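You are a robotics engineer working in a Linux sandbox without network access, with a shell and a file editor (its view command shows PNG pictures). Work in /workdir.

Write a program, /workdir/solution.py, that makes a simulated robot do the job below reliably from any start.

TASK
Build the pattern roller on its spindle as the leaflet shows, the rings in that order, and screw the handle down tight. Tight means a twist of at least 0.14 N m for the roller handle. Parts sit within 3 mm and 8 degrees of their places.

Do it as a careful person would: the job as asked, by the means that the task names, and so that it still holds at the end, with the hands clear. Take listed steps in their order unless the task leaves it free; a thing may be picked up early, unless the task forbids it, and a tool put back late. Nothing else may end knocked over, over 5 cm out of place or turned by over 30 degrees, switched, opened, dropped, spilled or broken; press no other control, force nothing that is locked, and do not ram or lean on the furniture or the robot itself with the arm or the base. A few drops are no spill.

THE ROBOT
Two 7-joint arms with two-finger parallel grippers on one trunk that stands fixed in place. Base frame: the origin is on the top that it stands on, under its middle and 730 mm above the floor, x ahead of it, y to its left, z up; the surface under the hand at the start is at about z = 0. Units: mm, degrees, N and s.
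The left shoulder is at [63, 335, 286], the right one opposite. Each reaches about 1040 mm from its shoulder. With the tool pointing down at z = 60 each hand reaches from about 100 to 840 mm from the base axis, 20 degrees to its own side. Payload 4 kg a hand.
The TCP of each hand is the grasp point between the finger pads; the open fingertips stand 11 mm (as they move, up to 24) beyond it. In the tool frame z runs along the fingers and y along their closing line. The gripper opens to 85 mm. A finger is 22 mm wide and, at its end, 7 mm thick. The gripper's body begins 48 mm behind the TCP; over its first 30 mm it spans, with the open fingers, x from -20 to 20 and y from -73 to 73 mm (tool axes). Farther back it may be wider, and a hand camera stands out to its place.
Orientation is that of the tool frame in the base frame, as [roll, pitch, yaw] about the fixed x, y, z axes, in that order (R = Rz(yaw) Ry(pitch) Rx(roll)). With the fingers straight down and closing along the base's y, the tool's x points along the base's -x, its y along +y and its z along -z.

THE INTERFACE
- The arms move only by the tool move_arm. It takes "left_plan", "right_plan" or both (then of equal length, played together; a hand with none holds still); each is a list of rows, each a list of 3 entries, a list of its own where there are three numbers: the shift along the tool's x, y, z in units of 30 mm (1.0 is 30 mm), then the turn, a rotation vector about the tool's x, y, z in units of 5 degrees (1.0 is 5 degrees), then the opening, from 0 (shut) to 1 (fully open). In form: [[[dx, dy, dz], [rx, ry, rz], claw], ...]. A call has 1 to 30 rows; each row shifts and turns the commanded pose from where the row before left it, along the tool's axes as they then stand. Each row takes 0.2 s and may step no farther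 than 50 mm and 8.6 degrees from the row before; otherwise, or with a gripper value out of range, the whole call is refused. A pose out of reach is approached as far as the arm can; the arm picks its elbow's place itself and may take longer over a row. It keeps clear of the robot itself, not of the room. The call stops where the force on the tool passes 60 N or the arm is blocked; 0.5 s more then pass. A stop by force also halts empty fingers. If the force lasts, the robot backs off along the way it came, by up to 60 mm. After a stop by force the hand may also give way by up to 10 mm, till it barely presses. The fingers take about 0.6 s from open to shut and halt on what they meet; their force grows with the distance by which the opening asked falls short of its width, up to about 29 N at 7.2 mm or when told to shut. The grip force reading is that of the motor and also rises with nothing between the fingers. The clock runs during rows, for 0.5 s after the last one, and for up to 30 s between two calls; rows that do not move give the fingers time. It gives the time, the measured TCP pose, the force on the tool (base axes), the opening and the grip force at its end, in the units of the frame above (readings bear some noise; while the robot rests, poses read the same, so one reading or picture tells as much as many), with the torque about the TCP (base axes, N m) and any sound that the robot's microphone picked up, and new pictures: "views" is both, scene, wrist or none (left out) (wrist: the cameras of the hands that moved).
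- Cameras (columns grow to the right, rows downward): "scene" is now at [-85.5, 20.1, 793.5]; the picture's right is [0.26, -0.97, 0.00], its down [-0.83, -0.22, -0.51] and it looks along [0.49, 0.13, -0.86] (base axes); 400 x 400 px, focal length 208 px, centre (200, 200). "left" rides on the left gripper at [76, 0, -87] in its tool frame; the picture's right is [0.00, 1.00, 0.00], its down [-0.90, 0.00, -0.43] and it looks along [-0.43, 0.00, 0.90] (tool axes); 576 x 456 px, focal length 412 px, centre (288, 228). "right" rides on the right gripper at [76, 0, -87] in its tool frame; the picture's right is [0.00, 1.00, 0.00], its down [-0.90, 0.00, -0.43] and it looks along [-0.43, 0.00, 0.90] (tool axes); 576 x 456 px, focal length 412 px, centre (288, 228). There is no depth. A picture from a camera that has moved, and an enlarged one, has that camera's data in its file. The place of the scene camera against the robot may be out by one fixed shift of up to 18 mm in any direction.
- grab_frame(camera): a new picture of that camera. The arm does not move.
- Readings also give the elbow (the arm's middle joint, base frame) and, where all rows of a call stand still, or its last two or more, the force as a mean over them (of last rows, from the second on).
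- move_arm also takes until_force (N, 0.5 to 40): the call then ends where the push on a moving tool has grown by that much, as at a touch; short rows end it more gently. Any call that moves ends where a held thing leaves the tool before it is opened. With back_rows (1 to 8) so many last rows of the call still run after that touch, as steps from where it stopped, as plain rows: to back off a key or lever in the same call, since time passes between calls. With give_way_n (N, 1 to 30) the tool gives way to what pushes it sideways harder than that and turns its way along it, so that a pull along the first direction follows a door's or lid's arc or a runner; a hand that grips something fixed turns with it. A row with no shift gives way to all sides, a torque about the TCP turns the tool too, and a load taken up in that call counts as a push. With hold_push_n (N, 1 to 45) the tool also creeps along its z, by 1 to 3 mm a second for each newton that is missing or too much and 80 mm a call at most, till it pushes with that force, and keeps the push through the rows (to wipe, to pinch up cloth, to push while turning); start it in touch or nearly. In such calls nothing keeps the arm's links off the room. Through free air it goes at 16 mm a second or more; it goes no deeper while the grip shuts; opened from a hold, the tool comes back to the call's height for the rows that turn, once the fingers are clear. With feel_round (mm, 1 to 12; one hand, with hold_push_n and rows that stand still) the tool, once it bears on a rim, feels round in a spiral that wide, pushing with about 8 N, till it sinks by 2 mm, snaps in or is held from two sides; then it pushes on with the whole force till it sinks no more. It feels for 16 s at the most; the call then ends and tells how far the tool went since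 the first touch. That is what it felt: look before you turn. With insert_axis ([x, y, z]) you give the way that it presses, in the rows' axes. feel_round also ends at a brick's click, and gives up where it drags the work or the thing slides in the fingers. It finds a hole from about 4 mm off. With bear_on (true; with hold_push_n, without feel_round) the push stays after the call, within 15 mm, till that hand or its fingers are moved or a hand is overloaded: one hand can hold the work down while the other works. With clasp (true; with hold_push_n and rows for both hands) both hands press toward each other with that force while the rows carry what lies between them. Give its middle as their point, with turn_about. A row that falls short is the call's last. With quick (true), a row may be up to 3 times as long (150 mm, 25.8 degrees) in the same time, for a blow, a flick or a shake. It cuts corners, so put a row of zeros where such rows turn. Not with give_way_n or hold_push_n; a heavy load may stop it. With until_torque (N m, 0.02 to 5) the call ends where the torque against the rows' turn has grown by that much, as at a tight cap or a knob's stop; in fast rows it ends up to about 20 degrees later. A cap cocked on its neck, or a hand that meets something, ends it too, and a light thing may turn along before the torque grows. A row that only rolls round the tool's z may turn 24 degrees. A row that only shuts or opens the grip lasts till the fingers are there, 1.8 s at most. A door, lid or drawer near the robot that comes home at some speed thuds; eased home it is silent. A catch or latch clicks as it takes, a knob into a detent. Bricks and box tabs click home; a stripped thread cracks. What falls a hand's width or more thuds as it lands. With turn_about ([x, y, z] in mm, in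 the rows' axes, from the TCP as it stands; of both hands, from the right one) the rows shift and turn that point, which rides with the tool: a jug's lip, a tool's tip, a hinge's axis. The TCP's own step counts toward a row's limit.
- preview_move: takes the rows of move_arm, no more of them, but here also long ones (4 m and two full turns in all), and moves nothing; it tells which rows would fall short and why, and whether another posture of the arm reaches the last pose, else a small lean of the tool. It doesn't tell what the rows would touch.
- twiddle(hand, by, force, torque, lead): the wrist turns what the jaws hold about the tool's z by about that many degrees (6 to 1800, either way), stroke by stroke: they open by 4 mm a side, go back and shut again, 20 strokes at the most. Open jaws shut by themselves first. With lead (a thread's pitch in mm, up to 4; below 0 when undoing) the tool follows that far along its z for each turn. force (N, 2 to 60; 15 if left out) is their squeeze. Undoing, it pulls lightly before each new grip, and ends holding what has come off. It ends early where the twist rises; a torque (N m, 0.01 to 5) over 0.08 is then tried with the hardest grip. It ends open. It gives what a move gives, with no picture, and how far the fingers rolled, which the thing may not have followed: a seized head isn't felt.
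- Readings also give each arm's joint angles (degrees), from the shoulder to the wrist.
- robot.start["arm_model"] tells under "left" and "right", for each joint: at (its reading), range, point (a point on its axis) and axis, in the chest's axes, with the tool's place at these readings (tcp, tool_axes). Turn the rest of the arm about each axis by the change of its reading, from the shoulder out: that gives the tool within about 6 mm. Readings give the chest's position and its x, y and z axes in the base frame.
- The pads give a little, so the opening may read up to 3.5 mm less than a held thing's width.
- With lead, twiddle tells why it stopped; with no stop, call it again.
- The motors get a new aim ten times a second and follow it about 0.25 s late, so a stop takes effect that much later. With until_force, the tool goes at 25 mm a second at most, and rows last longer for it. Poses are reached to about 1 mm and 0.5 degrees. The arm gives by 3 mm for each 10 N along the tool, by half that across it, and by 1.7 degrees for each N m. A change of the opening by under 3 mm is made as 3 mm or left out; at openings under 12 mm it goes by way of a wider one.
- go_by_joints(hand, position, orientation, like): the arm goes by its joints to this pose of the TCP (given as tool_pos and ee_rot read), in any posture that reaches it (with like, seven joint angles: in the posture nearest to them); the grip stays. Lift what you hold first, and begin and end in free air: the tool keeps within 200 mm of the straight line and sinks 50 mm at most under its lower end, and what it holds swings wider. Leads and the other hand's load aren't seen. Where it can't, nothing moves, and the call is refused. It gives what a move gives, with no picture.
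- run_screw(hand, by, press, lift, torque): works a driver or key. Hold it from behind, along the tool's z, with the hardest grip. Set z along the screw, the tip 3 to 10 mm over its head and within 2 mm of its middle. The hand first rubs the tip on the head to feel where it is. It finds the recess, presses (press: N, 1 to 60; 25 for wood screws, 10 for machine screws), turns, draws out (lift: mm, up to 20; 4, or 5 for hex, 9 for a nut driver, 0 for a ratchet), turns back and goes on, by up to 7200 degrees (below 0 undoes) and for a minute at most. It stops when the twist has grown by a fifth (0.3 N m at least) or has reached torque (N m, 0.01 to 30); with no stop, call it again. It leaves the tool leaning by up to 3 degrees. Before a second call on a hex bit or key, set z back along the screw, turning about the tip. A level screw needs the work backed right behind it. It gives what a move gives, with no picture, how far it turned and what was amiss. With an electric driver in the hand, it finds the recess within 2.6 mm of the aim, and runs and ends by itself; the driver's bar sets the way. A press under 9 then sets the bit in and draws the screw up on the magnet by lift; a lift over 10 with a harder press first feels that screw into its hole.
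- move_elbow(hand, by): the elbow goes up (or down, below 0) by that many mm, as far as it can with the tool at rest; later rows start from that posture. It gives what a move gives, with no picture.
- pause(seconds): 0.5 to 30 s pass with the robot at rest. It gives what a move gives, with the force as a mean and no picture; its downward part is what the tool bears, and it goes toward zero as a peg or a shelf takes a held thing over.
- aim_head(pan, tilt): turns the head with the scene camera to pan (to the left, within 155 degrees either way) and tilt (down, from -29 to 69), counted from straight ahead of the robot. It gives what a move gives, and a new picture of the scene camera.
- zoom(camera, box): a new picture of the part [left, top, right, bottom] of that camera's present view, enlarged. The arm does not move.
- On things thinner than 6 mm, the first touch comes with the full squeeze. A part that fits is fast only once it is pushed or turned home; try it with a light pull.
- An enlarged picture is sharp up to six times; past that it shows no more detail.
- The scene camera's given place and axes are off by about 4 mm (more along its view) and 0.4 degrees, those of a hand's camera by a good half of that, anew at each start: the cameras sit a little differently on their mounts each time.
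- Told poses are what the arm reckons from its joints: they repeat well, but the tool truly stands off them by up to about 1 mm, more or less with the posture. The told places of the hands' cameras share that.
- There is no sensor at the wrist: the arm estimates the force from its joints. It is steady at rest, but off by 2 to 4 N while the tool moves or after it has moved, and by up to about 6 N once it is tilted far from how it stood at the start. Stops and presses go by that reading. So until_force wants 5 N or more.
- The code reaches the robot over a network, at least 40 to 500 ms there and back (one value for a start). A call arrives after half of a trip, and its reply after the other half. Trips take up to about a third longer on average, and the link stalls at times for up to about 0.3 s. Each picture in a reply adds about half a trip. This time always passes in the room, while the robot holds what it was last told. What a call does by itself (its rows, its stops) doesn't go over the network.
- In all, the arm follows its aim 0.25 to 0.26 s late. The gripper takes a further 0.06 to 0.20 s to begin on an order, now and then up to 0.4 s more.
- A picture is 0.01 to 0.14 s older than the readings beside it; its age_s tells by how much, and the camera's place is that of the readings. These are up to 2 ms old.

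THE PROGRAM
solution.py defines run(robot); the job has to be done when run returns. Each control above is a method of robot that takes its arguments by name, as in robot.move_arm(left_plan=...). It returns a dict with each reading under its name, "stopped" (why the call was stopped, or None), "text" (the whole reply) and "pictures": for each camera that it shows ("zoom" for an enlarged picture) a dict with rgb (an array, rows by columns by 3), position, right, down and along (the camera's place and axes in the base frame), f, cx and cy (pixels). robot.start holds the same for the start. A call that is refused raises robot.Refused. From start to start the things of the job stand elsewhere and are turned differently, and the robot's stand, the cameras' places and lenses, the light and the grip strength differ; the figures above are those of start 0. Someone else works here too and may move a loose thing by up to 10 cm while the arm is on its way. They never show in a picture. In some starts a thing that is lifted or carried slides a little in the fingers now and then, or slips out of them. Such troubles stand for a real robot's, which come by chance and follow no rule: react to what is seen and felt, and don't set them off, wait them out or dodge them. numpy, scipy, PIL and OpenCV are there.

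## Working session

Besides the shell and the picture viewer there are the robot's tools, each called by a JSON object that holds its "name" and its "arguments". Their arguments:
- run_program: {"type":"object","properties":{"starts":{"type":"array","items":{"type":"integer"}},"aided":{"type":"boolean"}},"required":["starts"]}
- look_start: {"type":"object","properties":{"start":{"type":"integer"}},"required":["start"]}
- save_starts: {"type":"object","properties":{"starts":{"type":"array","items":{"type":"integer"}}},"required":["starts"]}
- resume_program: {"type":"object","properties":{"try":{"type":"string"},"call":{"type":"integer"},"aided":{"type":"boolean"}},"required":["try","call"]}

Start 0 reads:
time_s: 0.0
left_tool_pos: [326.0, 187.8, 405.9]
left_ee_rot: [-180.0, 0.0, 180.0]
left_force: [0.0, 0.0, 0.0]
left_wrist_torque: [0.0, 0.0, 0.0]
left_finger_gap: 85.1
left_gripper_force: 0.1
left_joint angles: [32.7, -1.9, 4.6, 90.3, 0.2, 91.6, 151.9]
left_elbow: [52.0, 342.1, 706.0]
right_tool_pos: [349.1, -140.2, 414.0]
right_ee_rot: [-180.0, 0.0, 180.0]
right_force: [0.0, 0.0, 0.0]
right_wrist_torque: [0.0, 0.0, 0.0]
right_finger_gap: 85.1
right_gripper_force: 0.0
right_joint angles: [11.1, 5.5, -24.8, 81.7, 2.3, 93.3, 144.4]
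right_elbow: [98.0, -329.1, 705.2]
chest position: [-0.0, -0.0, 285.8]
chest axes: [[1.0, 0.0, 0.0], [0.0, 1.0, 0.0], [0.0, 0.0, 1.0]]
head pan, tilt: [15.1, 59.4]
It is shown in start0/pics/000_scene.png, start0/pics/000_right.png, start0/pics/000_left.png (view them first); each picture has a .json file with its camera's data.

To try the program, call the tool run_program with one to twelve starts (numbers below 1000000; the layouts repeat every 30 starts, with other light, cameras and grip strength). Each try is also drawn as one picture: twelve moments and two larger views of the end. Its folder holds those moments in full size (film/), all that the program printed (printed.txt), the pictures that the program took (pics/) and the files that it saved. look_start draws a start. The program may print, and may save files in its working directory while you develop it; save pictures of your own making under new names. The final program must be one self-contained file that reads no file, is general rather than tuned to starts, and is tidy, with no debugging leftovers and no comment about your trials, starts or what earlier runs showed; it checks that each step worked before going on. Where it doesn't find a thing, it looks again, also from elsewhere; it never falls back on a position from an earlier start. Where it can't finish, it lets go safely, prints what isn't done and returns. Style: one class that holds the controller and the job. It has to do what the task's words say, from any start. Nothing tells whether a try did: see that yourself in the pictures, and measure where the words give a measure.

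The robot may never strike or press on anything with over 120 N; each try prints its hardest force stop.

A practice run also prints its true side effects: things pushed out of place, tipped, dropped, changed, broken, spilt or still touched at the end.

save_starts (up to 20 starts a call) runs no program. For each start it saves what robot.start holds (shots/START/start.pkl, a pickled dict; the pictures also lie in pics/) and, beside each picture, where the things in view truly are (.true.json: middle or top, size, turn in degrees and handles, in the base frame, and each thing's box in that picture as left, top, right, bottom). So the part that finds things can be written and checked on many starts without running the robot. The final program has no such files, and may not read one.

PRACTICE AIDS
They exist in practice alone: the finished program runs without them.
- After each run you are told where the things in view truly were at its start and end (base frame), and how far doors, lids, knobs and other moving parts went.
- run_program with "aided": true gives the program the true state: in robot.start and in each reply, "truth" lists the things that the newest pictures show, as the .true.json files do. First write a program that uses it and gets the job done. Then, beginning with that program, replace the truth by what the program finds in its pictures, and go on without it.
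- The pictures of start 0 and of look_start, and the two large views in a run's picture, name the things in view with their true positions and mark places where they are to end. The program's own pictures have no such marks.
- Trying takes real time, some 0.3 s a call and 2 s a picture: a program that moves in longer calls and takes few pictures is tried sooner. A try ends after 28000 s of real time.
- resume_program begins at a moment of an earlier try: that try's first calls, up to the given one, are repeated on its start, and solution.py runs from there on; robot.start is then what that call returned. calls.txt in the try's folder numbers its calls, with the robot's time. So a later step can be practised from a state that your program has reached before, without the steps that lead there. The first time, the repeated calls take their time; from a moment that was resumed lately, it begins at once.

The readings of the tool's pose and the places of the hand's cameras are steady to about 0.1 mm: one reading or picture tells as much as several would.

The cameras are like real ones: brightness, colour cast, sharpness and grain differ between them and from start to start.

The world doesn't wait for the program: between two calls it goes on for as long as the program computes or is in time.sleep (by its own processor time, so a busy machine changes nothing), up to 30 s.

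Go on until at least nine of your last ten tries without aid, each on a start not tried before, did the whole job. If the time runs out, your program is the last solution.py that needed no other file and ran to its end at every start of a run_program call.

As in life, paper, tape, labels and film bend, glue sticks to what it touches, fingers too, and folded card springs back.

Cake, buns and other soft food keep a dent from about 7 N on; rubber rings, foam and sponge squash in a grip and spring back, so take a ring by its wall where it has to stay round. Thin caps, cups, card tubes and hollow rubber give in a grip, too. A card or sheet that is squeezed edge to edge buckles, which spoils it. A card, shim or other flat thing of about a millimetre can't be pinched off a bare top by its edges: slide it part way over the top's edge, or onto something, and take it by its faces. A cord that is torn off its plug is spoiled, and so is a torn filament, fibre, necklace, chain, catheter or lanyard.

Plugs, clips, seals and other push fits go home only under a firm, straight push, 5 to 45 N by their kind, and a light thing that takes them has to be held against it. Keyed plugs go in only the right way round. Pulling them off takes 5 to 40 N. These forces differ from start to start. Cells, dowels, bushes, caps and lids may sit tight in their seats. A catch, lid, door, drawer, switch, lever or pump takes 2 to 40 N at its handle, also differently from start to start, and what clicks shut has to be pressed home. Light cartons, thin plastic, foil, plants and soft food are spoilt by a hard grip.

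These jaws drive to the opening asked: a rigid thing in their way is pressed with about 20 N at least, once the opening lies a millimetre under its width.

```bash
cd /workdir; ls -laR . | head -50; cat start0/pics/*.json; nproc; free -g
```

```text
.:
total 16
drwxr-xr-x  4 agent agent 4096 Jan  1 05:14 .
drwxr-xr-x 22 root  root  4096 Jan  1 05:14 ..
drwxr-xr-x  2 agent agent 4096 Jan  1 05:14 pics
drwxr-xr-x  3 agent agent 4096 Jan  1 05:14 start0

./pics:
total 8
drwxr-xr-x 2 agent agent 4096 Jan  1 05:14 .
drwxr-xr-x 4 agent agent 4096 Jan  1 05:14 ..

./start0:
total 12
drwxr-xr-x 3 agent agent 4096 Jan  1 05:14 .
drwxr-xr-x 4 agent agent 4096 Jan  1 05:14 ..
drwxr-xr-x 2 agent agent 4096 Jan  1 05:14 pics

./start0/pics:
total 888
drwxr-xr-x 2 agent agent   4096 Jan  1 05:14 .
drwxr-xr-x 3 agent agent   4096 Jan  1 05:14 ..
-rw-r--r-- 1 agent agent    188 Jan  1  1970 000_left.json
-rw-r--r-- 1 agent agent 327779 Jan  1  1970 000_left.png
-rw-r--r-- 1 agent agent    193 Jan  1  1970 000_right.json
-rw-r--r-- 1 agent agent 331238 Jan  1  1970 000_right.png
-rw-r--r-- 1 agent agent    191 Jan  1  1970 000_scene.json
-rw-r--r-- 1 agent agent 225099 Jan  1  1970 000_scene.png
{"position": [250.7, 187.3, 493.3], "right": [-0.0004, 1.0, -0.0], "down": [0.9023, 0.0004, 0.431], "along": [0.431, 0.0001, -0.9023], "f": 412.5, "cx": 288.0, "cy": 228.0, "age_s": 0.024}{"position": [273.9, -139.7, 500.4], "right": [-0.0005, 1.0, 0.0005], "down": [0.9024, 0.0003, 0.4308], "along": [0.4308, 0.0007, -0.9024], "f": 412.5, "cx": 288.0, "cy": 228.0, "age_s": 0.041}{"position": [-85.5, 20.1, 793.5], "right": [0.261, -0.9653, 0.0], "down": [-0.8311, -0.2247, -0.5086], "along": [0.491, 0.1328, -0.861], "f": 207.9, "cx": 200.0, "cy": 200.0, "age_s": 0.032}2
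               total        used        free      shared  buff/cache   available
Mem:               3           0           3           0           0           3
Swap:              0           0           0
```

View /workdir/start0/pics/000_scene.png

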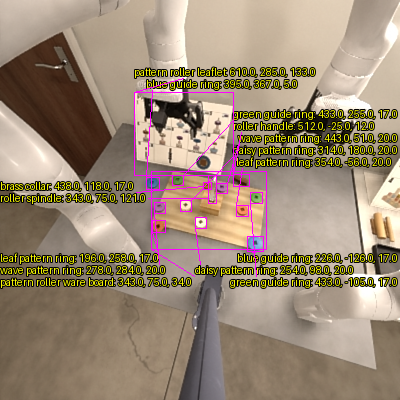

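View /workdir/start0/pics/000_right.png

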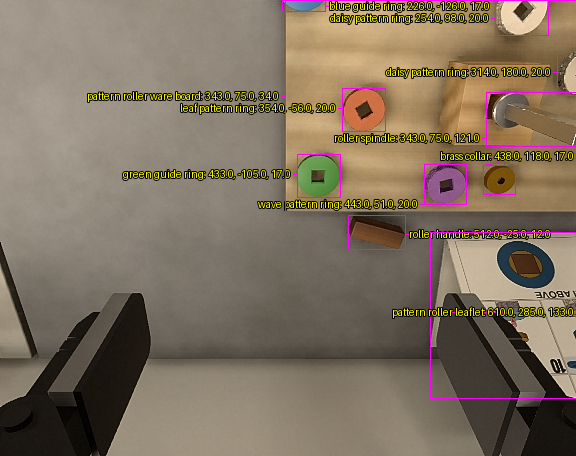

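View /workdir/start0/pics/000_left.png

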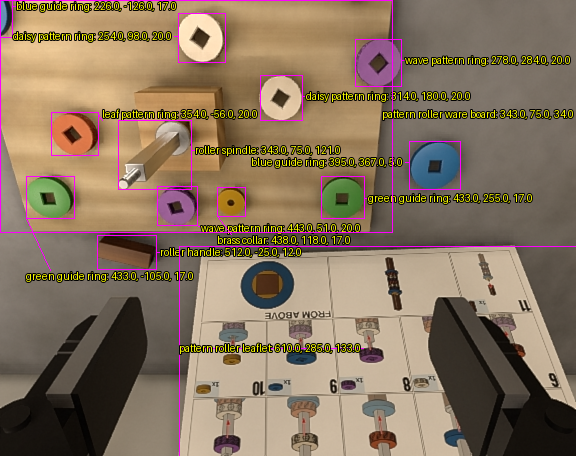

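{"name": "save_starts", "arguments": {"starts": [0,1,2,3,4,5,6,7,8,9,10,11,12,13,14,15,16,17,18,19]}}

```text
shots/0: start.pkl, pics/000_scene.true.json, pics/000_right.true.json, pics/000_left.true.json
shots/1: start.pkl, pics/000_scene.true.json, pics/000_right.true.json, pics/000_left.true.json
shots/2: start.pkl, pics/000_scene.true.json, pics/000_right.true.json, pics/000_left.true.json
shots/3: start.pkl, pics/000_scene.true.json, pics/000_right.true.json, pics/000_left.true.json
shots/4: start.pkl, pics/000_scene.true.json, pics/000_right.true.json, pics/000_left.true.json
shots/5: start.pkl, pics/000_scene.true.json, pics/000_right.true.json, pics/000_left.true.json
shots/6: start.pkl, pics/000_scene.true.json, pics/000_right.true.json, pics/000_left.true.json
shots/7: start.pkl, pics/000_scene.true.json, pics/000_right.true.json, pics/000_left.true.json
shots/8: start.pkl, pics/000_scene.true.json, pics/000_right.true.json, pics/000_left.true.json
shots/9: start.pkl, pics/000_scene.true.json, pics/000_right.true.json, pics/000_left.true.json
shots/10: start.pkl, pics/000_scene.true.json, pics/000_right.true.json, pics/000_left.true.json
shots/11: start.pkl, pics/000_scene.true.json, pics/000_right.true.json, pics/000_left.true.json
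shots/12: start.pkl, pics/000_scene.true.json, pics/000_right.true.json, pics/000_left.true.json
shots/13: start.pkl, pics/000_scene.true.json, pics/000_right.true.json, pics/000_left.true.json
shots/14: start.pkl, pics/000_scene.true.json, pics/000_right.true.json, pics/000_left.true.json
shots/15: start.pkl, pics/000_scene.true.json, pics/000_right.true.json, pics/000_left.true.json
shots/16: start.pkl, pics/000_scene.true.json, pics/000_right.true.json, pics/000_left.true.json
shots/17: start.pkl, pics/000_scene.true.json, pics/000_right.true.json, pics/000_left.true.json
shots/18: start.pkl, pics/000_scene.true.json, pics/000_right.true.json, pics/000_left.true.json
shots/19: start.pkl, pics/000_scene.true.json, pics/000_right.true.json, pics/000_left.true.json
```

{"name": "look_start", "arguments": {"start": 1}}

```text
time_s: 0.0
left_tool_pos: [541.2, 40.2, 352.2]
left_ee_rot: [-179.8, -0.1, -179.9]
left_force: [0.0, 0.0, 0.0]
left_wrist_torque: [0.0, 0.0, 0.0]
left_finger_gap: 85.2
left_gripper_force: 0.0
left_joint angles: [25.5, 37.1, -13.2, 46.4, 7.7, 97.1, 144.8]
left_elbow: [291.0, 226.1, 621.9]
right_tool_pos: [364.8, -280.2, 350.5]
right_ee_rot: [180.0, 0.0, -180.0]
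right_force: [0.0, 0.0, 0.0]
right_wrist_torque: [0.0, 0.0, 0.0]
right_finger_gap: 85.2
right_gripper_force: 0.0
right_joint angles: [121.3, -38.7, 64.8, 100.3, 34.8, 97.0, 122.4]
right_elbow: [201.8, -545.9, 617.9]
chest position: [-0.0, 0.1, 285.9]
chest axes: [[1.0, 0.0, 0.0], [0.0, 1.0, 0.0], [0.0, 0.0, 1.0]]
head pan, tilt: [5.2, 58.9]
pictures: runs/002_start1/pics/000_scene.png, runs/002_start1/pics/000_right.png, runs/002_start1/pics/000_left.png
```

{"name": "save_starts", "arguments": {"starts": [20,21,22,23,24,25,26,27,28,29]}}

```text
shots/20: start.pkl, pics/000_scene.true.json, pics/000_right.true.json, pics/000_left.true.json
shots/21: start.pkl, pics/000_scene.true.json, pics/000_right.true.json, pics/000_left.true.json
shots/22: start.pkl, pics/000_scene.true.json, pics/000_right.true.json, pics/000_left.true.json
shots/23: start.pkl, pics/000_scene.true.json, pics/000_right.true.json, pics/000_left.true.json
shots/24: start.pkl, pics/000_scene.true.json, pics/000_right.true.json, pics/000_left.true.json
shots/25: start.pkl, pics/000_scene.true.json, pics/000_right.true.json, pics/000_left.true.json
shots/26: start.pkl, pics/000_scene.true.json, pics/000_right.true.json, pics/000_left.true.json
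shots/27: start.pkl, pics/000_scene.true.json, pics/000_right.true.json, pics/000_left.true.json
shots/28: start.pkl, pics/000_scene.true.json, pics/000_right.true.json, pics/000_left.true.json
shots/29: start.pkl, pics/000_scene.true.json, pics/000_right.true.json, pics/000_left.true.json
```

```bash
cd /workdir; ls -R shots/0; cat shots/0/pics/000_scene.true.json; echo; python -c "
import pickle
d=pickle.load(open('shots/0/start.pkl','rb'))
for k,v in d.items():
    if k=='pictures':
        for c,p in v.items(): print(c,{a:(b if a!='rgb' else b.shape) for a,b in p.items()})
    else: print(k,':',v)
"; python --version; python -c "import cv2,numpy,scipy; print(cv2.__version__,numpy.__version__,scipy.__version__)"; pip list 2>/dev/null
```

```text
shots/0:
pics
start.pkl

shots/0/pics:
000_left.json
000_left.png
000_left.true.json
000_right.json
000_right.png
000_right.true.json
000_scene.json
000_scene.png
000_scene.true.json
{"time_s": 0.0, "things": [{"name": "blue guide ring", "centre": [226.0, -126.0, 17.0], "size": [58.0, 58.0, 10.0], "yaw": 21.0, "tilt": 0, "foot_top_z": [12.0, 22.0], "box": [247, 236, 263, 251]}, {"name": "leaf pattern ring", "centre": [196.0, 258.0, 17.0], "size": [46.0, 46.0, 15.0], "yaw": 123.0, "tilt": 26, "foot_top_z": [-4.0, 38.0], "box": [152, 220, 165, 232]}, {"name": "daisy pattern ring", "centre": [254.0, 98.0, 20.0], "size": [46.0, 46.0, 15.0], "yaw": 54.0, "tilt": 0, "foot_top_z": [12.0, 27.0], "box": [195, 217, 206, 228]}, {"name": "wave pattern ring", "centre": [278.0, 284.0, 20.0], "size": [46.0, 46.0, 15.0], "yaw": 46.0, "tilt": 0, "foot_top_z": [12.0, 27.0], "box": [154, 202, 165, 213]}, {"name": "leaf pattern ring", "centre": [354.0, -56.0, 20.0], "size": [46.0, 46.0, 15.0], "yaw": 32.0, "tilt": 0, "foot_top_z": [12.0, 27.0],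 "box": [236, 205, 248, 216]}, {"name": "daisy pattern ring", "centre": [314.0, 180.0, 20.0], "size": [46.0, 46.0, 15.0], "yaw": -122.0, "tilt": 0, "foot_top_z": [12.0, 27.0], "box": [180, 200, 191, 211]}, {"name": "wave pattern ring", "centre": [443.0, 51.0, 20.0], "size": [46.0, 46.0, 15.0], "yaw": -166.0, "tilt": 0, "foot_top_z": [12.0, 27.0], "box": [216, 183, 227, 193]}, {"name": "blue guide ring", "centre": [395.0, 367.0, 5.0], "size": [58.0, 58.0, 10.0], "yaw": -179.0, "tilt": 0, "foot_top_z": [0.0, 10.0], "box": [146, 177, 159, 189]}, {"name": "brass collar", "centre": [438.0, 118.0, 17.0], "size": [34.0, 34.0, 10.0], "yaw": 30.0, "tilt": 0, "foot_top_z": [12.0, 22.0], "box": [203, 182, 211, 189]}, {"name": "roller handle", "centre": [512.0, -25.0, 12.0], "size": [24.0, 24.0, 68.0], "yaw": -16.0, "tilt": 90, "foot_top_z": [0.0, 24.0], "box": [233, 174, 249, 186]}, {"name": "roller spindle", "centre": [343.0, 75.0, 121.0], "size": [34.0, 34.0, 208.0], "yaw": -90.0, "tilt": 0, "foot_top_z": [17.0, 225.0], "box": [208, 175, 216, 203]}, {"name": "green guide ring", "centre": [433.0, -105.0, 17.0], "size": [52.0, 52.0, 10.0], "yaw": -90.0, "tilt": 0, "foot_top_z": [12.0, 22.0], "box": [250, 192, 262, 203]}, {"name": "green guide ring", "centre": [433.0, 255.0, 17.0], "size": [52.0, 52.0, 10.0], "yaw": -90.0, "tilt": 0, "foot_top_z": [12.0, 22.0], "box": [172, 175, 183, 185]}, {"name": "pattern roller ware board", "centre": [343.0, 75.0, 34.0], "size": [440.0, 280.0, 67.0], "yaw": -90.0, "tilt": 0, "foot_top_z": [0.0, 67.0], "box": [151, 171, 266, 249]}, {"name": "pattern roller leaflet", "centre": [610.0, 285.0, 133.0], "size": [420.0, 193.0, 265.0], "yaw": -88.0, "tilt": 0, "foot_top_z": [0.0, 265.0], "box": [134, 92, 233, 175]}]}
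stopped : None
text : time_s: 0.0
left_tool_pos: [326.0, 187.8, 405.9]
left_ee_rot: [-180.0, 0.0, 180.0]
left_force: [0.0, 0.0, 0.0]
left_wrist_torque: [0.0, 0.0, 0.0]
left_finger_gap: 85.1
left_gripper_force: 0.1
left_joint angles: [32.7, -1.9, 4.6, 90.3, 0.2, 91.6, 151.9]
left_elbow: [52.0, 342.1, 706.0]
right_tool_pos: [349.1, -140.2, 414.0]
right_ee_rot: [-180.0, 0.0, 180.0]
right_force: [0.0, 0.0, 0.0]
right_wrist_torque: [0.0, 0.0, 0.0]
right_finger_gap: 85.1
right_gripper_force: 0.0
right_joint angles: [11.1, 5.5, -24.8, 81.7, 2.3, 93.3, 144.4]
right_elbow: [98.0, -329.1, 705.2]
chest position: [-0.0, -0.0, 285.8]
chest axes: [[1.0, 0.0, 0.0], [0.0, 1.0, 0.0], [0.0, 0.0, 1.0]]
head pan, tilt: [15.1, 59.4]
time_s : 0.0
left_tool_pos : [326.0, 187.8, 405.9]
left_ee_rot : [-180.0, 0.0, 180.0]
left_force : [0.0, 0.0, 0.0]
left_wrist_torque : [0.0, 0.0, 0.0]
left_finger_gap : 85.1
left_gripper_force : 0.1
left_joint angles : [32.7, -1.9, 4.6, 90.3, 0.2, 91.6, 151.9]
left_elbow : [52.0, 342.1, 706.0]
right_tool_pos : [349.1, -140.2, 414.0]
right_ee_rot : [-180.0, 0.0, 180.0]
right_force : [0.0, 0.0, 0.0]
right_wrist_torque : [0.0, 0.0, 0.0]
right_finger_gap : 85.1
right_gripper_force : 0.0
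right_joint angles : [11.1, 5.5, -24.8, 81.7, 2.3, 93.3, 144.4]
right_elbow : [98.0, -329.1, 705.2]
chest position : [-0.0, -0.0, 285.8]
chest axes : [[1.0, 0.0, 0.0], [0.0, 1.0, 0.0], [0.0, 0.0, 1.0]]
head pan, tilt : [15.1, 59.4]
scene {'position': array([-85.5,  20.1, 793.5]), 'right': array([ 0.261 , -0.9653,  0.    ]), 'down': array([-0.8311, -0.2247, -0.5086]), 'along': array([ 0.491 ,  0.1328, -0.861 ]), 'f': 207.9, 'cx': 200.0, 'cy': 200.0, 'age_s': 0.032, 'rgb': (400, 400, 3)}
right {'position': array([ 273.9, -139.7,  500.4]), 'right': array([-5.e-04,  1.e+00,  5.e-04]), 'down': array([9.024e-01, 3.000e-04, 4.308e-01]), 'along': array([ 4.308e-01,  7.000e-04, -9.024e-01]), 'f': 412.5, 'cx': 288.0, 'cy': 228.0, 'age_s': 0.041, 'rgb': (456, 576, 3)}
left {'position': array([250.7, 187.3, 493.3]), 'right': array([-4.e-04,  1.e+00, -0.e+00]), 'down': array([9.023e-01, 4.000e-04, 4.310e-01]), 'along': array([ 4.310e-01,  1.000e-04, -9.023e-01]), 'f': 412.5, 'cx': 288.0, 'cy': 228.0, 'age_s': 0.024, 'rgb': (456, 576, 3)}
arm_model : {'left': {'at': [32.7, -1.86, 4.61, 90.26, 0.15, 91.57, 151.92], 'range': [[-175.0, 175.0], [-126.0, 126.0], [-175.0, 175.0], [2.0, 145.0], [-175.0, 175.0], [-117.0, 117.0], [-175.0, 175.0]], 'point': [[60.0, 330.0, -128.3], [62.9, 334.5, 0.0], [60.6, 343.6, 210.3], [51.8, 341.7, 420.6], [232.6, 237.9, 426.4], [326.0, 187.9, 429.4], [325.9, 187.7, 261.9]], 'axis': [[0.0, 0.0, -1.0], [0.5402, 0.8415, 0.0], [-0.0274, 0.0176, 0.9995], [0.471, 0.8822, -0.0026], [0.8818, -0.4707, 0.0279], [0.4709, 0.8822, 0.0001], [0.0004, -0.0001, -1.0]], 'slides': [False, False, False, False, False, False, False], 'tcp': [326.0, 187.7, 119.9], 'tool_axes': [[-1.0, 0.0002, -0.0004], [0.0002, 1.0, -0.0001], [0.0004, -0.0001, -1.0]]}, 'right': {'at': [11.11, 5.47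, -24.78, 81.69, 2.3, 93.32, 144.35], 'range': [[-175.0, 175.0], [-126.0, 126.0], [-175.0, 175.0], [2.0, 145.0], [-175.0, 175.0], [-117.0, 117.0], [-175.0, 175.0]], 'point': [[60.0, -330.0, -128.3], [61.0, -335.3, 0.0], [81.9, -337.7, 209.5], [97.9, -328.6, 419.1], [263.2, -202.2, 431.5], [349.1, -140.4, 437.7], [349.0, -140.2, 270.2]], 'axis': [[0.0, 0.0, 1.0], [-0.1927, 0.9813, 0.0], [-0.0935, -0.0184, -0.9954], [-0.5843, 0.8106, 0.0399], [-0.8112, -0.5819, -0.0582], [-0.5829, 0.8126, 0.0], [-0.0003, -0.0001, 1.0]], 'slides': [False, False, False, False, False, False, False], 'tcp': [349.1, -140.2, 128.2], 'tool_axes': [[-1.0, -0.0001, -0.0003], [-0.0001, 1.0, 0.0001], [0.0003, 0.0001, -1.0]]}}
Python 3.13.15
4.12.0 2.3.5 1.16.1
```

View /workdir/runs/002_start1/pics/000_scene.png

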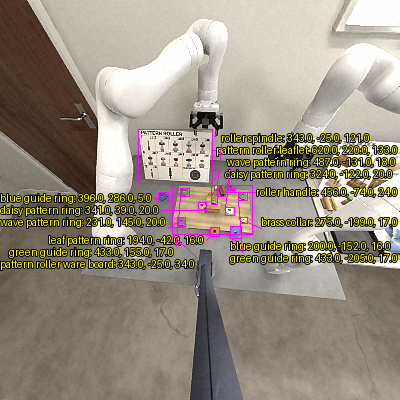

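```bash
cd /workdir; python -c "
import json,pickle
for s in range(30):
    th={}
    for c in ['scene','left','right']:
        for t in json.load(open(f'shots/{s}/pics/000_{c}.true.json'))['things']:
            th[(t['name'],tuple(t['centre']))]=t
    d=pickle.load(open(f'shots/{s}/start.pkl','rb'))
    print('==',s,d['left_tool_pos'],d['right_tool_pos'],d['head pan, tilt'],len(th))
    if s<12:
      for k in sorted(th):
        t=th[k]; print('   ',t['name'],t['centre'],t['size'],t['yaw'],t['tilt'],{a:b for a,b in t.items() if a not in ('name','centre','size','yaw','tilt','box','foot_top_z')})
"
```

```text
== 0 [326.0, 187.8, 405.9] [349.1, -140.2, 414.0] [15.1, 59.4] 15
    blue guide ring [226.0, -126.0, 17.0] [58.0, 58.0, 10.0] 21.0 0 {}
    blue guide ring [395.0, 367.0, 5.0] [58.0, 58.0, 10.0] -179.0 0 {}
    brass collar [438.0, 118.0, 17.0] [34.0, 34.0, 10.0] 30.0 0 {}
    daisy pattern ring [254.0, 98.0, 20.0] [46.0, 46.0, 15.0] 54.0 0 {}
    daisy pattern ring [314.0, 180.0, 20.0] [46.0, 46.0, 15.0] -122.0 0 {}
    green guide ring [433.0, -105.0, 17.0] [52.0, 52.0, 10.0] -90.0 0 {}
    green guide ring [433.0, 255.0, 17.0] [52.0, 52.0, 10.0] -90.0 0 {}
    leaf pattern ring [196.0, 258.0, 17.0] [46.0, 46.0, 15.0] 123.0 26 {}
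    leaf pattern ring [354.0, -56.0, 20.0] [46.0, 46.0, 15.0] 32.0 0 {}
    pattern roller leaflet [610.0, 285.0, 133.0] [420.0, 193.0, 265.0] -88.0 0 {}
    pattern roller ware board [343.0, 75.0, 34.0] [440.0, 280.0, 67.0] -90.0 0 {}
    roller handle [512.0, -25.0, 12.0] [24.0, 24.0, 68.0] -16.0 90 {}
    roller spindle [343.0, 75.0, 121.0] [34.0, 34.0, 208.0] -90.0 0 {}
    wave pattern ring [278.0, 284.0, 20.0] [46.0, 46.0, 15.0] 46.0 0 {}
    wave pattern ring [443.0, 51.0, 20.0] [46.0, 46.0, 15.0] -166.0 0 {}
== 1 [541.2, 40.2, 352.2] [364.8, -280.2, 350.5] [5.2, 58.9] 15
    blue guide ring [200.0, -152.0, 16.0] [58.0, 58.0, 10.0] -44.0 23 {}
    blue guide ring [396.0, 286.0, 5.0] [58.0, 58.0, 10.0] 23.0 0 {}
    brass collar [275.0, -199.0, 17.0] [34.0, 34.0, 10.0] -102.0 0 {}
    daisy pattern ring [324.0, -122.0, 20.0] [46.0, 46.0, 15.0] -70.0 0 {}
    daisy pattern ring [341.0, 39.0, 20.0] [46.0, 46.0, 15.0] 97.0 0 {}
    green guide ring [433.0, -205.0, 17.0] [52.0, 52.0, 10.0] -90.0 0 {}
    green guide ring [433.0, 155.0, 17.0] [52.0, 52.0, 10.0] -90.0 0 {}
    leaf pattern ring [194.0, -42.0, 16.0] [46.0, 46.0, 15.0] 177.0 24 {}
    leaf pattern ring [418.0, -15.0, 20.0] [46.0, 46.0, 15.0] 158.0 0 {}
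    pattern roller leaflet [620.0, 220.0, 133.0] [420.0, 193.0, 265.0] -89.0 0 {}
    pattern roller ware board [343.0, -25.0, 34.0] [440.0, 280.0, 67.0] -90.0 0 {}
    roller handle [456.0, -74.0, 24.0] [24.0, 24.0, 68.0] 7.0 90 {}
    roller spindle [343.0, -25.0, 121.0] [34.0, 34.0, 208.0] -90.0 0 {}
    wave pattern ring [231.0, 145.0, 20.0] [46.0, 46.0, 15.0] 135.0 0 {}
    wave pattern ring [487.0, -131.0, 18.0] [46.0, 46.0, 15.0] 86.0 32 {}
== 2 [372.0, 270.3, 398.8] [360.6, -105.5, 419.0] [20.3, 67.5] 15
    blue guide ring [225.0, -67.0, 17.0] [58.0, 58.0, 10.0] 124.0 0 {}
    blue guide ring [353.0, 350.0, 15.0] [58.0, 58.0, 10.0] -118.0 22 {}
    brass collar [402.0, 162.0, 17.0] [34.0, 34.0, 10.0] 98.0 0 {}
    daisy pattern ring [343.0, 222.0, 20.0] [46.0, 46.0, 15.0] -90.0 0 {}
    daisy pattern ring [371.0, 45.0, 20.0] [46.0, 46.0, 15.0] 33.0 0 {}
    green guide ring [433.0, -55.0, 17.0] [52.0, 52.0, 10.0] -90.0 0 {}
    green guide ring [433.0, 305.0, 17.0] [52.0, 52.0, 10.0] -90.0 0 {}
    leaf pattern ring [254.0, 152.0, 20.0] [46.0, 46.0, 15.0] -127.0 0 {}
    leaf pattern ring [475.0, 94.0, 20.0] [46.0, 46.0, 15.0] -60.0 0 {}
    pattern roller leaflet [619.0, 393.0, 133.0] [420.0, 193.0, 265.0] -87.0 0 {}
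    pattern roller ware board [343.0, 125.0, 34.0] [440.0, 280.0, 67.0] -90.0 0 {}
    roller handle [452.0, 8.0, 24.0] [24.0, 24.0, 68.0] 143.0 90 {}
    roller spindle [343.0, 125.0, 121.0] [34.0, 34.0, 208.0] -90.0 0 {}
    wave pattern ring [229.0, 30.0, 20.0] [46.0, 46.0, 15.0] -113.0 0 {}
    wave pattern ring [269.0, 286.0, 20.0] [46.0, 46.0, 15.0] 63.0 0 {}
== 3 [452.5, 79.1, 326.9] [443.6, -450.7, 353.1] [-17.3, 68.3] 16
    blue guide ring [296.0, -288.0, 17.0] [58.0, 58.0, 10.0] 175.0 0 {}
    blue guide ring [343.0, 105.0, 17.0] [58.0, 58.0, 10.0] -90.0 0 {}
    brass collar [402.0, 21.0, 17.0] [34.0, 34.0, 10.0] -164.0 0 {}
    daisy pattern ring [254.0, -139.0, 20.0] [46.0, 46.0, 15.0] 113.0 0 {}
    daisy pattern ring [327.0, 33.0, 20.0] [46.0, 46.0, 15.0] -109.0 0 {}
    green guide ring [433.0, -255.0, 17.0] [52.0, 52.0, 10.0] -90.0 0 {}
    green guide ring [433.0, 105.0, 17.0] [52.0, 52.0, 10.0] -90.0 0 {}
    leaf pattern ring [195.0, 136.0, 16.0] [46.0, 46.0, 15.0] 54.0 25 {}
    leaf pattern ring [412.0, -93.0, 20.0] [46.0, 46.0, 15.0] -86.0 0 {}
    pattern roller leaflet [603.0, 133.0, 133.0] [420.0, 193.0, 265.0] -91.0 0 {}
    pattern roller ware board [343.0, -75.0, 34.0] [440.0, 280.0, 67.0] -90.0 0 {}
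    roller handle [371.0, -259.0, 24.0] [24.0, 24.0, 68.0] 168.0 90 {}
    roller spindle [343.0, -75.0, 121.0] [34.0, 34.0, 208.0] -90.0 0 {}
    stout former [428.0, -753.0, 21.0] [27.0, 27.0, 110.0] -90.0 90 {}
    wave pattern ring [199.0, 37.0, 18.0] [46.0, 46.0, 15.0] -40.0 31 {}
    wave pattern ring [227.0, -45.0, 20.0] [46.0, 46.0, 15.0] -9.0 0 {}
== 4 [360.5, 107.9, 383.5] [416.6, -194.5, 371.0] [3.9, 60.8] 14
    blue guide ring [303.0, -163.0, 17.0] [58.0, 58.0, 10.0] 93.0 0 {}
    blue guide ring [393.0, 316.0, 5.0] [58.0, 58.0, 10.0] 34.0 0 {}
    brass collar [433.0, 122.0, 17.0] [34.0, 34.0, 10.0] -90.0 0 {}
    daisy pattern ring [227.0, -24.0, 20.0] [46.0, 46.0, 15.0] 61.0 0 {}
    daisy pattern ring [343.0, 122.0, 20.0] [46.0, 46.0, 15.0] -90.0 0 {}
    green guide ring [433.0, -155.0, 17.0] [52.0, 52.0, 10.0] -90.0 0 {}
    green guide ring [433.0, 205.0, 17.0] [52.0, 52.0, 10.0] -90.0 0 {}
    leaf pattern ring [314.0, 197.0, 20.0] [46.0, 46.0, 15.0] -84.0 0 {}
    leaf pattern ring [339.0, -87.0, 20.0] [46.0, 46.0, 15.0] 20.0 0 {}
    pattern roller ware board [343.0, 25.0, 34.0] [440.0, 280.0, 67.0] -90.0 0 {}
    roller handle [466.0, -41.0, 24.0] [24.0, 24.0, 68.0] 135.0 90 {}
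    roller spindle [343.0, 25.0, 121.0] [34.0, 34.0, 208.0] -90.0 0 {}
    wave pattern ring [283.0, 89.0, 20.0] [46.0, 46.0, 15.0] -94.0 0 {}
    wave pattern ring [423.0, 56.0, 20.0] [46.0, 46.0, 15.0] 158.0 0 {}
== 5 [340.0, 161.2, 422.8] [439.5, -133.6, 324.0] [-6.7, 63.8] 14
    blue guide ring [275.0, -48.0, 17.0] [58.0, 58.0, 10.0] 4.0 0 {}
    blue guide ring [363.0, 223.0, 17.0] [58.0, 58.0, 10.0] -91.0 0 {}
    brass collar [220.0, 95.0, 17.0] [34.0, 34.0, 10.0] 176.0 0 {}
    daisy pattern ring [275.0, 208.0, 20.0] [46.0, 46.0, 15.0] 84.0 0 {}
    daisy pattern ring [423.0, 51.0, 20.0] [46.0, 46.0, 15.0] 94.0 0 {}
    green guide ring [433.0, -155.0, 17.0] [52.0, 52.0, 10.0] -90.0 0 {}
    green guide ring [433.0, 205.0, 17.0] [52.0, 52.0, 10.0] -90.0 0 {}
    leaf pattern ring [196.0, 207.0, 17.0] [46.0, 46.0, 15.0] -56.0 26 {}
    leaf pattern ring [253.0, 33.0, 20.0] [46.0, 46.0, 15.0] 23.0 0 {}
    pattern roller ware board [343.0, 25.0, 34.0] [440.0, 280.0, 67.0] -90.0 0 {}
    roller handle [437.0, -13.0, 24.0] [24.0, 24.0, 68.0] 115.0 90 {}
    roller spindle [343.0, 25.0, 121.0] [34.0, 34.0, 208.0] -90.0 0 {}
    wave pattern ring [310.0, -164.0, 20.0] [46.0, 46.0, 15.0] -34.0 0 {}
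    wave pattern ring [349.0, 103.0, 20.0] [46.0, 46.0, 15.0] -166.0 0 {}
== 6 [369.8, 69.1, 408.2] [464.6, -282.1, 338.9] [11.4, 61.1] 14
    blue guide ring [343.0, 205.0, 17.0] [58.0, 58.0, 10.0] -90.0 0 {}
    blue guide ring [468.0, -10.0, 17.0] [58.0, 58.0, 10.0] 106.0 0 {}
    brass collar [233.0, 60.0, 17.0] [34.0, 34.0, 10.0] -103.0 0 {}
    daisy pattern ring [235.0, -181.0, 20.0] [46.0, 46.0, 15.0] -1.0 0 {}
    daisy pattern ring [474.0, 65.0, 20.0] [46.0, 46.0, 15.0] 102.0 0 {}
    green guide ring [433.0, -155.0, 17.0] [52.0, 52.0, 10.0] -90.0 0 {}
    green guide ring [433.0, 205.0, 17.0] [52.0, 52.0, 10.0] -90.0 0 {}
    leaf pattern ring [197.0, -98.0, 17.0] [46.0, 46.0, 15.0] 167.0 28 {}
    leaf pattern ring [235.0, 254.0, 16.0] [46.0, 46.0, 15.0] 103.0 24 {}
    pattern roller ware board [343.0, 25.0, 34.0] [440.0, 280.0, 67.0] -90.0 0 {}
    roller handle [340.0, 121.0, 24.0] [24.0, 24.0, 68.0] -151.0 90 {}
    roller spindle [343.0, 25.0, 121.0] [34.0, 34.0, 208.0] -90.0 0 {}
    wave pattern ring [227.0, 0.0, 20.0] [46.0, 46.0, 15.0] 80.0 0 {}
    wave pattern ring [272.0, -92.0, 20.0] [46.0, 46.0, 15.0] 135.0 0 {}
== 7 [365.2, 90.3, 402.6] [396.2, -234.0, 391.7] [-1.2, 68.8] 15
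    blue guide ring [200.0, -145.0, 16.0] [58.0, 58.0, 10.0] -128.0 24 {}
    blue guide ring [413.0, 279.0, 5.0] [58.0, 58.0, 10.0] 6.0 0 {}
    brass collar [373.0, 129.0, 17.0] [34.0, 34.0, 10.0] 61.0 0 {}
    daisy pattern ring [453.0, -68.0, 20.0] [46.0, 46.0, 15.0] 152.0 0 {}
    daisy pattern ring [454.0, 17.0, 20.0] [46.0, 46.0, 15.0] 138.0 0 {}
    green guide ring [433.0, -155.0, 17.0] [52.0, 52.0, 10.0] -90.0 0 {}
    green guide ring [433.0, 205.0, 17.0] [52.0, 52.0, 10.0] -90.0 0 {}
    leaf pattern ring [270.0, 109.0, 20.0] [46.0, 46.0, 15.0] -94.0 0 {}
    leaf pattern ring [325.0, -54.0, 20.0] [46.0, 46.0, 15.0] -124.0 0 {}
    pattern roller leaflet [614.0, 238.0, 133.0] [420.0, 193.0, 265.0] -90.0 0 {}
    pattern roller ware board [343.0, 25.0, 34.0] [440.0, 280.0, 67.0] -90.0 0 {}
    roller handle [272.0, 23.0, 24.0] [24.0, 24.0, 68.0] -51.0 90 {}
    roller spindle [343.0, 25.0, 121.0] [34.0, 34.0, 208.0] -90.0 0 {}
    wave pattern ring [215.0, 43.0, 20.0] [46.0, 46.0, 15.0] -167.0 0 {}
    wave pattern ring [332.0, -174.0, 20.0] [46.0, 46.0, 15.0] 176.0 0 {}
== 8 [536.5, 84.1, 353.4] [416.4, -349.9, 329.0] [1.7, 58.5] 15
    blue guide ring [204.0, -239.0, 16.0] [58.0, 58.0, 10.0] -112.0 22 {}
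    blue guide ring [332.0, 109.0, 17.0] [58.0, 58.0, 10.0] 92.0 0 {}
    brass collar [225.0, 108.0, 17.0] [34.0, 34.0, 10.0] 167.0 0 {}
    daisy pattern ring [215.0, -87.0, 20.0] [46.0, 46.0, 15.0] -178.0 0 {}
    daisy pattern ring [326.0, 43.0, 20.0] [46.0, 46.0, 15.0] -176.0 0 {}
    green guide ring [433.0, -205.0, 17.0] [52.0, 52.0, 10.0] -90.0 0 {}
    green guide ring [433.0, 155.0, 17.0] [52.0, 52.0, 10.0] -90.0 0 {}
    leaf pattern ring [222.0, 194.0, 20.0] [46.0, 46.0, 15.0] 163.0 0 {}
    leaf pattern ring [492.0, -107.0, 16.0] [46.0, 46.0, 15.0] 117.0 24 {}
    pattern roller leaflet [625.0, 237.0, 133.0] [420.0, 193.0, 265.0] -89.0 0 {}
    pattern roller ware board [343.0, -25.0, 34.0] [440.0, 280.0, 67.0] -90.0 0 {}
    roller handle [468.0, -21.0, 24.0] [24.0, 24.0, 68.0] 108.0 90 {}
    roller spindle [343.0, -25.0, 121.0] [34.0, 34.0, 208.0] -90.0 0 {}
    wave pattern ring [231.0, 14.0, 20.0] [46.0, 46.0, 15.0] 88.0 0 {}
    wave pattern ring [321.0, -175.0, 20.0] [46.0, 46.0, 15.0] 113.0 0 {}
== 9 [453.4, 78.0, 352.2] [375.6, -265.6, 346.5] [6.7, 65.7] 15
    blue guide ring [145.0, -191.0, 14.0] [58.0, 58.0, 10.0] 116.0 19 {}
    blue guide ring [305.0, 160.0, 17.0] [58.0, 58.0, 10.0] 81.0 0 {}
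    brass collar [420.0, 117.0, 17.0] [34.0, 34.0, 10.0] 171.0 0 {}
    daisy pattern ring [219.0, 4.0, 20.0] [46.0, 46.0, 15.0] 47.0 0 {}
    daisy pattern ring [430.0, 25.0, 20.0] [46.0, 46.0, 15.0] -85.0 0 {}
    green guide ring [383.0, -155.0, 17.0] [52.0, 52.0, 10.0] -90.0 0 {}
    green guide ring [383.0, 205.0, 17.0] [52.0, 52.0, 10.0] -90.0 0 {}
    leaf pattern ring [174.0, 252.0, 17.0] [46.0, 46.0, 15.0] 85.0 26 {}
    leaf pattern ring [234.0, -81.0, 20.0] [46.0, 46.0, 15.0] -76.0 0 {}
    pattern roller leaflet [568.0, 316.0, 133.0] [420.0, 193.0, 265.0] -91.0 0 {}
    pattern roller ware board [293.0, 25.0, 34.0] [440.0, 280.0, 67.0] -90.0 0 {}
    roller handle [157.0, -11.0, 24.0] [24.0, 24.0, 68.0] 171.0 90 {}
    roller spindle [293.0, 25.0, 121.0] [34.0, 34.0, 208.0] -90.0 0 {}
    wave pattern ring [313.0, -177.0, 20.0] [46.0, 46.0, 15.0] 96.0 0 {}
    wave pattern ring [364.0, 50.0, 20.0] [46.0, 46.0, 15.0] 10.0 0 {}
== 10 [457.7, 47.3, 372.8] [359.2, -287.1, 346.7] [-6.1, 68.8] 15
    blue guide ring [273.0, -250.0, 15.0] [58.0, 58.0, 10.0] 158.0 22 {}
    blue guide ring [434.0, 242.0, 5.0] [58.0, 58.0, 10.0] 26.0 0 {}
    brass collar [339.0, -147.0, 17.0] [34.0, 34.0, 10.0] 172.0 0 {}
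    daisy pattern ring [329.0, 60.0, 20.0] [46.0, 46.0, 15.0] -166.0 0 {}
    daisy pattern ring [489.0, -132.0, 17.0] [46.0, 46.0, 15.0] -156.0 27 {}
    green guide ring [433.0, -205.0, 17.0] [52.0, 52.0, 10.0] -90.0 0 {}
    green guide ring [433.0, 155.0, 17.0] [52.0, 52.0, 10.0] -90.0 0 {}
    leaf pattern ring [238.0, 204.0, 16.0] [46.0, 46.0, 15.0] 169.0 24 {}
    leaf pattern ring [476.0, -21.0, 20.0] [46.0, 46.0, 15.0] -33.0 0 {}
    pattern roller leaflet [614.0, 259.0, 133.0] [420.0, 193.0, 265.0] -90.0 0 {}
    pattern roller ware board [343.0, -25.0, 34.0] [440.0, 280.0, 67.0] -90.0 0 {}
    roller handle [269.0, -40.0, 24.0] [24.0, 24.0, 68.0] 60.0 90 {}
    roller spindle [343.0, -25.0, 121.0] [34.0, 34.0, 208.0] -90.0 0 {}
    wave pattern ring [219.0, 83.0, 20.0] [46.0, 46.0, 15.0] -7.0 0 {}
    wave pattern ring [274.0, -122.0, 20.0] [46.0, 46.0, 15.0] 170.0 0 {}
== 11 [397.9, 230.6, 325.6] [346.4, -146.7, 383.4] [0.4, 63.4] 15
    blue guide ring [222.0, -99.0, 17.0] [58.0, 58.0, 10.0] 159.0 0 {}
    blue guide ring [356.0, 207.0, 17.0] [58.0, 58.0, 10.0] -18.0 0 {}
    brass collar [431.0, 30.0, 17.0] [34.0, 34.0, 10.0] 122.0 0 {}
    daisy pattern ring [257.0, 19.0, 20.0] [46.0, 46.0, 15.0] -109.0 0 {}
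    daisy pattern ring [390.0, 111.0, 20.0] [46.0, 46.0, 15.0] 134.0 0 {}
    green guide ring [433.0, -155.0, 17.0] [52.0, 52.0, 10.0] -90.0 0 {}
    green guide ring [433.0, 205.0, 17.0] [52.0, 52.0, 10.0] -90.0 0 {}
    leaf pattern ring [267.0, 219.0, 20.0] [46.0, 46.0, 15.0] 73.0 0 {}
    leaf pattern ring [491.0, 131.0, 16.0] [46.0, 46.0, 15.0] -81.0 25 {}
    pattern roller leaflet [628.0, 295.0, 133.0] [420.0, 193.0, 265.0] -90.0 0 {}
    pattern roller ware board [343.0, 25.0, 34.0] [440.0, 280.0, 67.0] -90.0 0 {}
    roller handle [424.0, -34.0, 24.0] [24.0, 24.0, 68.0] 15.0 90 {}
    roller spindle [343.0, 25.0, 121.0] [34.0, 34.0, 208.0] -90.0 0 {}
    wave pattern ring [228.0, 135.0, 20.0] [46.0, 46.0, 15.0] -18.0 0 {}
    wave pattern ring [332.0, -47.0, 20.0] [46.0, 46.0, 15.0] 128.0 0 {}
== 12 [459.9, 2.6, 399.6] [425.3, -460.7, 364.5] [9.5, 58.3] 16
== 13 [361.8, 101.5, 409.3] [477.1, -260.0, 345.6] [6.9, 68.8] 14
== 14 [360.2, 109.2, 392.4] [345.8, -148.1, 384.9] [17.5, 68.8] 15
== 15 [339.0, 163.6, 421.5] [348.3, -140.7, 382.4] [16.6, 54.7] 14
== 16 [399.9, 368.4, 409.1] [458.6, -19.8, 369.6] [26.6, 68.8] 15
== 17 [430.9, 331.5, 319.3] [452.5, -81.0, 374.4] [8.5, 67.5] 15
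== 18 [338.2, 164.8, 395.5] [351.0, -135.2, 402.7] [6.2, 61.7] 15
== 19 [473.7, 266.6, 331.0] [372.1, -55.6, 401.2] [25.6, 62.8] 15
== 20 [456.4, -54.3, 371.0] [408.0, -447.6, 408.4] [-10.5, 64.4] 15
== 21 [370.6, 272.2, 367.2] [368.1, -75.3, 361.2] [10.8, 61.3] 15
== 22 [411.6, 204.8, 339.0] [351.6, -134.0, 381.6] [17.5, 68.8] 15
== 23 [432.7, 155.7, 350.8] [407.1, -214.8, 342.5] [10.7, 63.3] 15
== 24 [436.2, 145.6, 354.9] [354.3, -124.7, 406.1] [9.6, 68.8] 15
== 25 [362.8, 99.0, 405.3] [373.7, -268.7, 346.9] [3.1, 64.4] 14
== 26 [397.5, 230.4, 330.3] [454.5, -70.2, 391.3] [6.4, 65.4] 15
== 27 [333.5, 174.0, 378.9] [353.7, -126.4, 416.6] [13.7, 68.8] 15
== 28 [350.0, 138.2, 403.1] [438.3, -139.8, 344.5] [22.6, 68.8] 15
== 29 [328.2, 184.2, 379.6] [368.1, -77.3, 414.2] [4.8, 67.1] 15
```

```bash
cd /workdir; python -c "
import pickle,numpy as np
from PIL import Image
ims=[]
for s in range(30):
    d=pickle.load(open(f'shots/{s}/start.pkl','rb'))
    ims.append(d['pictures']['scene']['rgb'])
for k in range(2):
    a=np.vstack([np.hstack(ims[k*15+r*5:k*15+r*5+5]) for r in range(3)])
    Image.fromarray(a).save(f'pics/sheet{k}.png')
"
```

```text
(no output)
```

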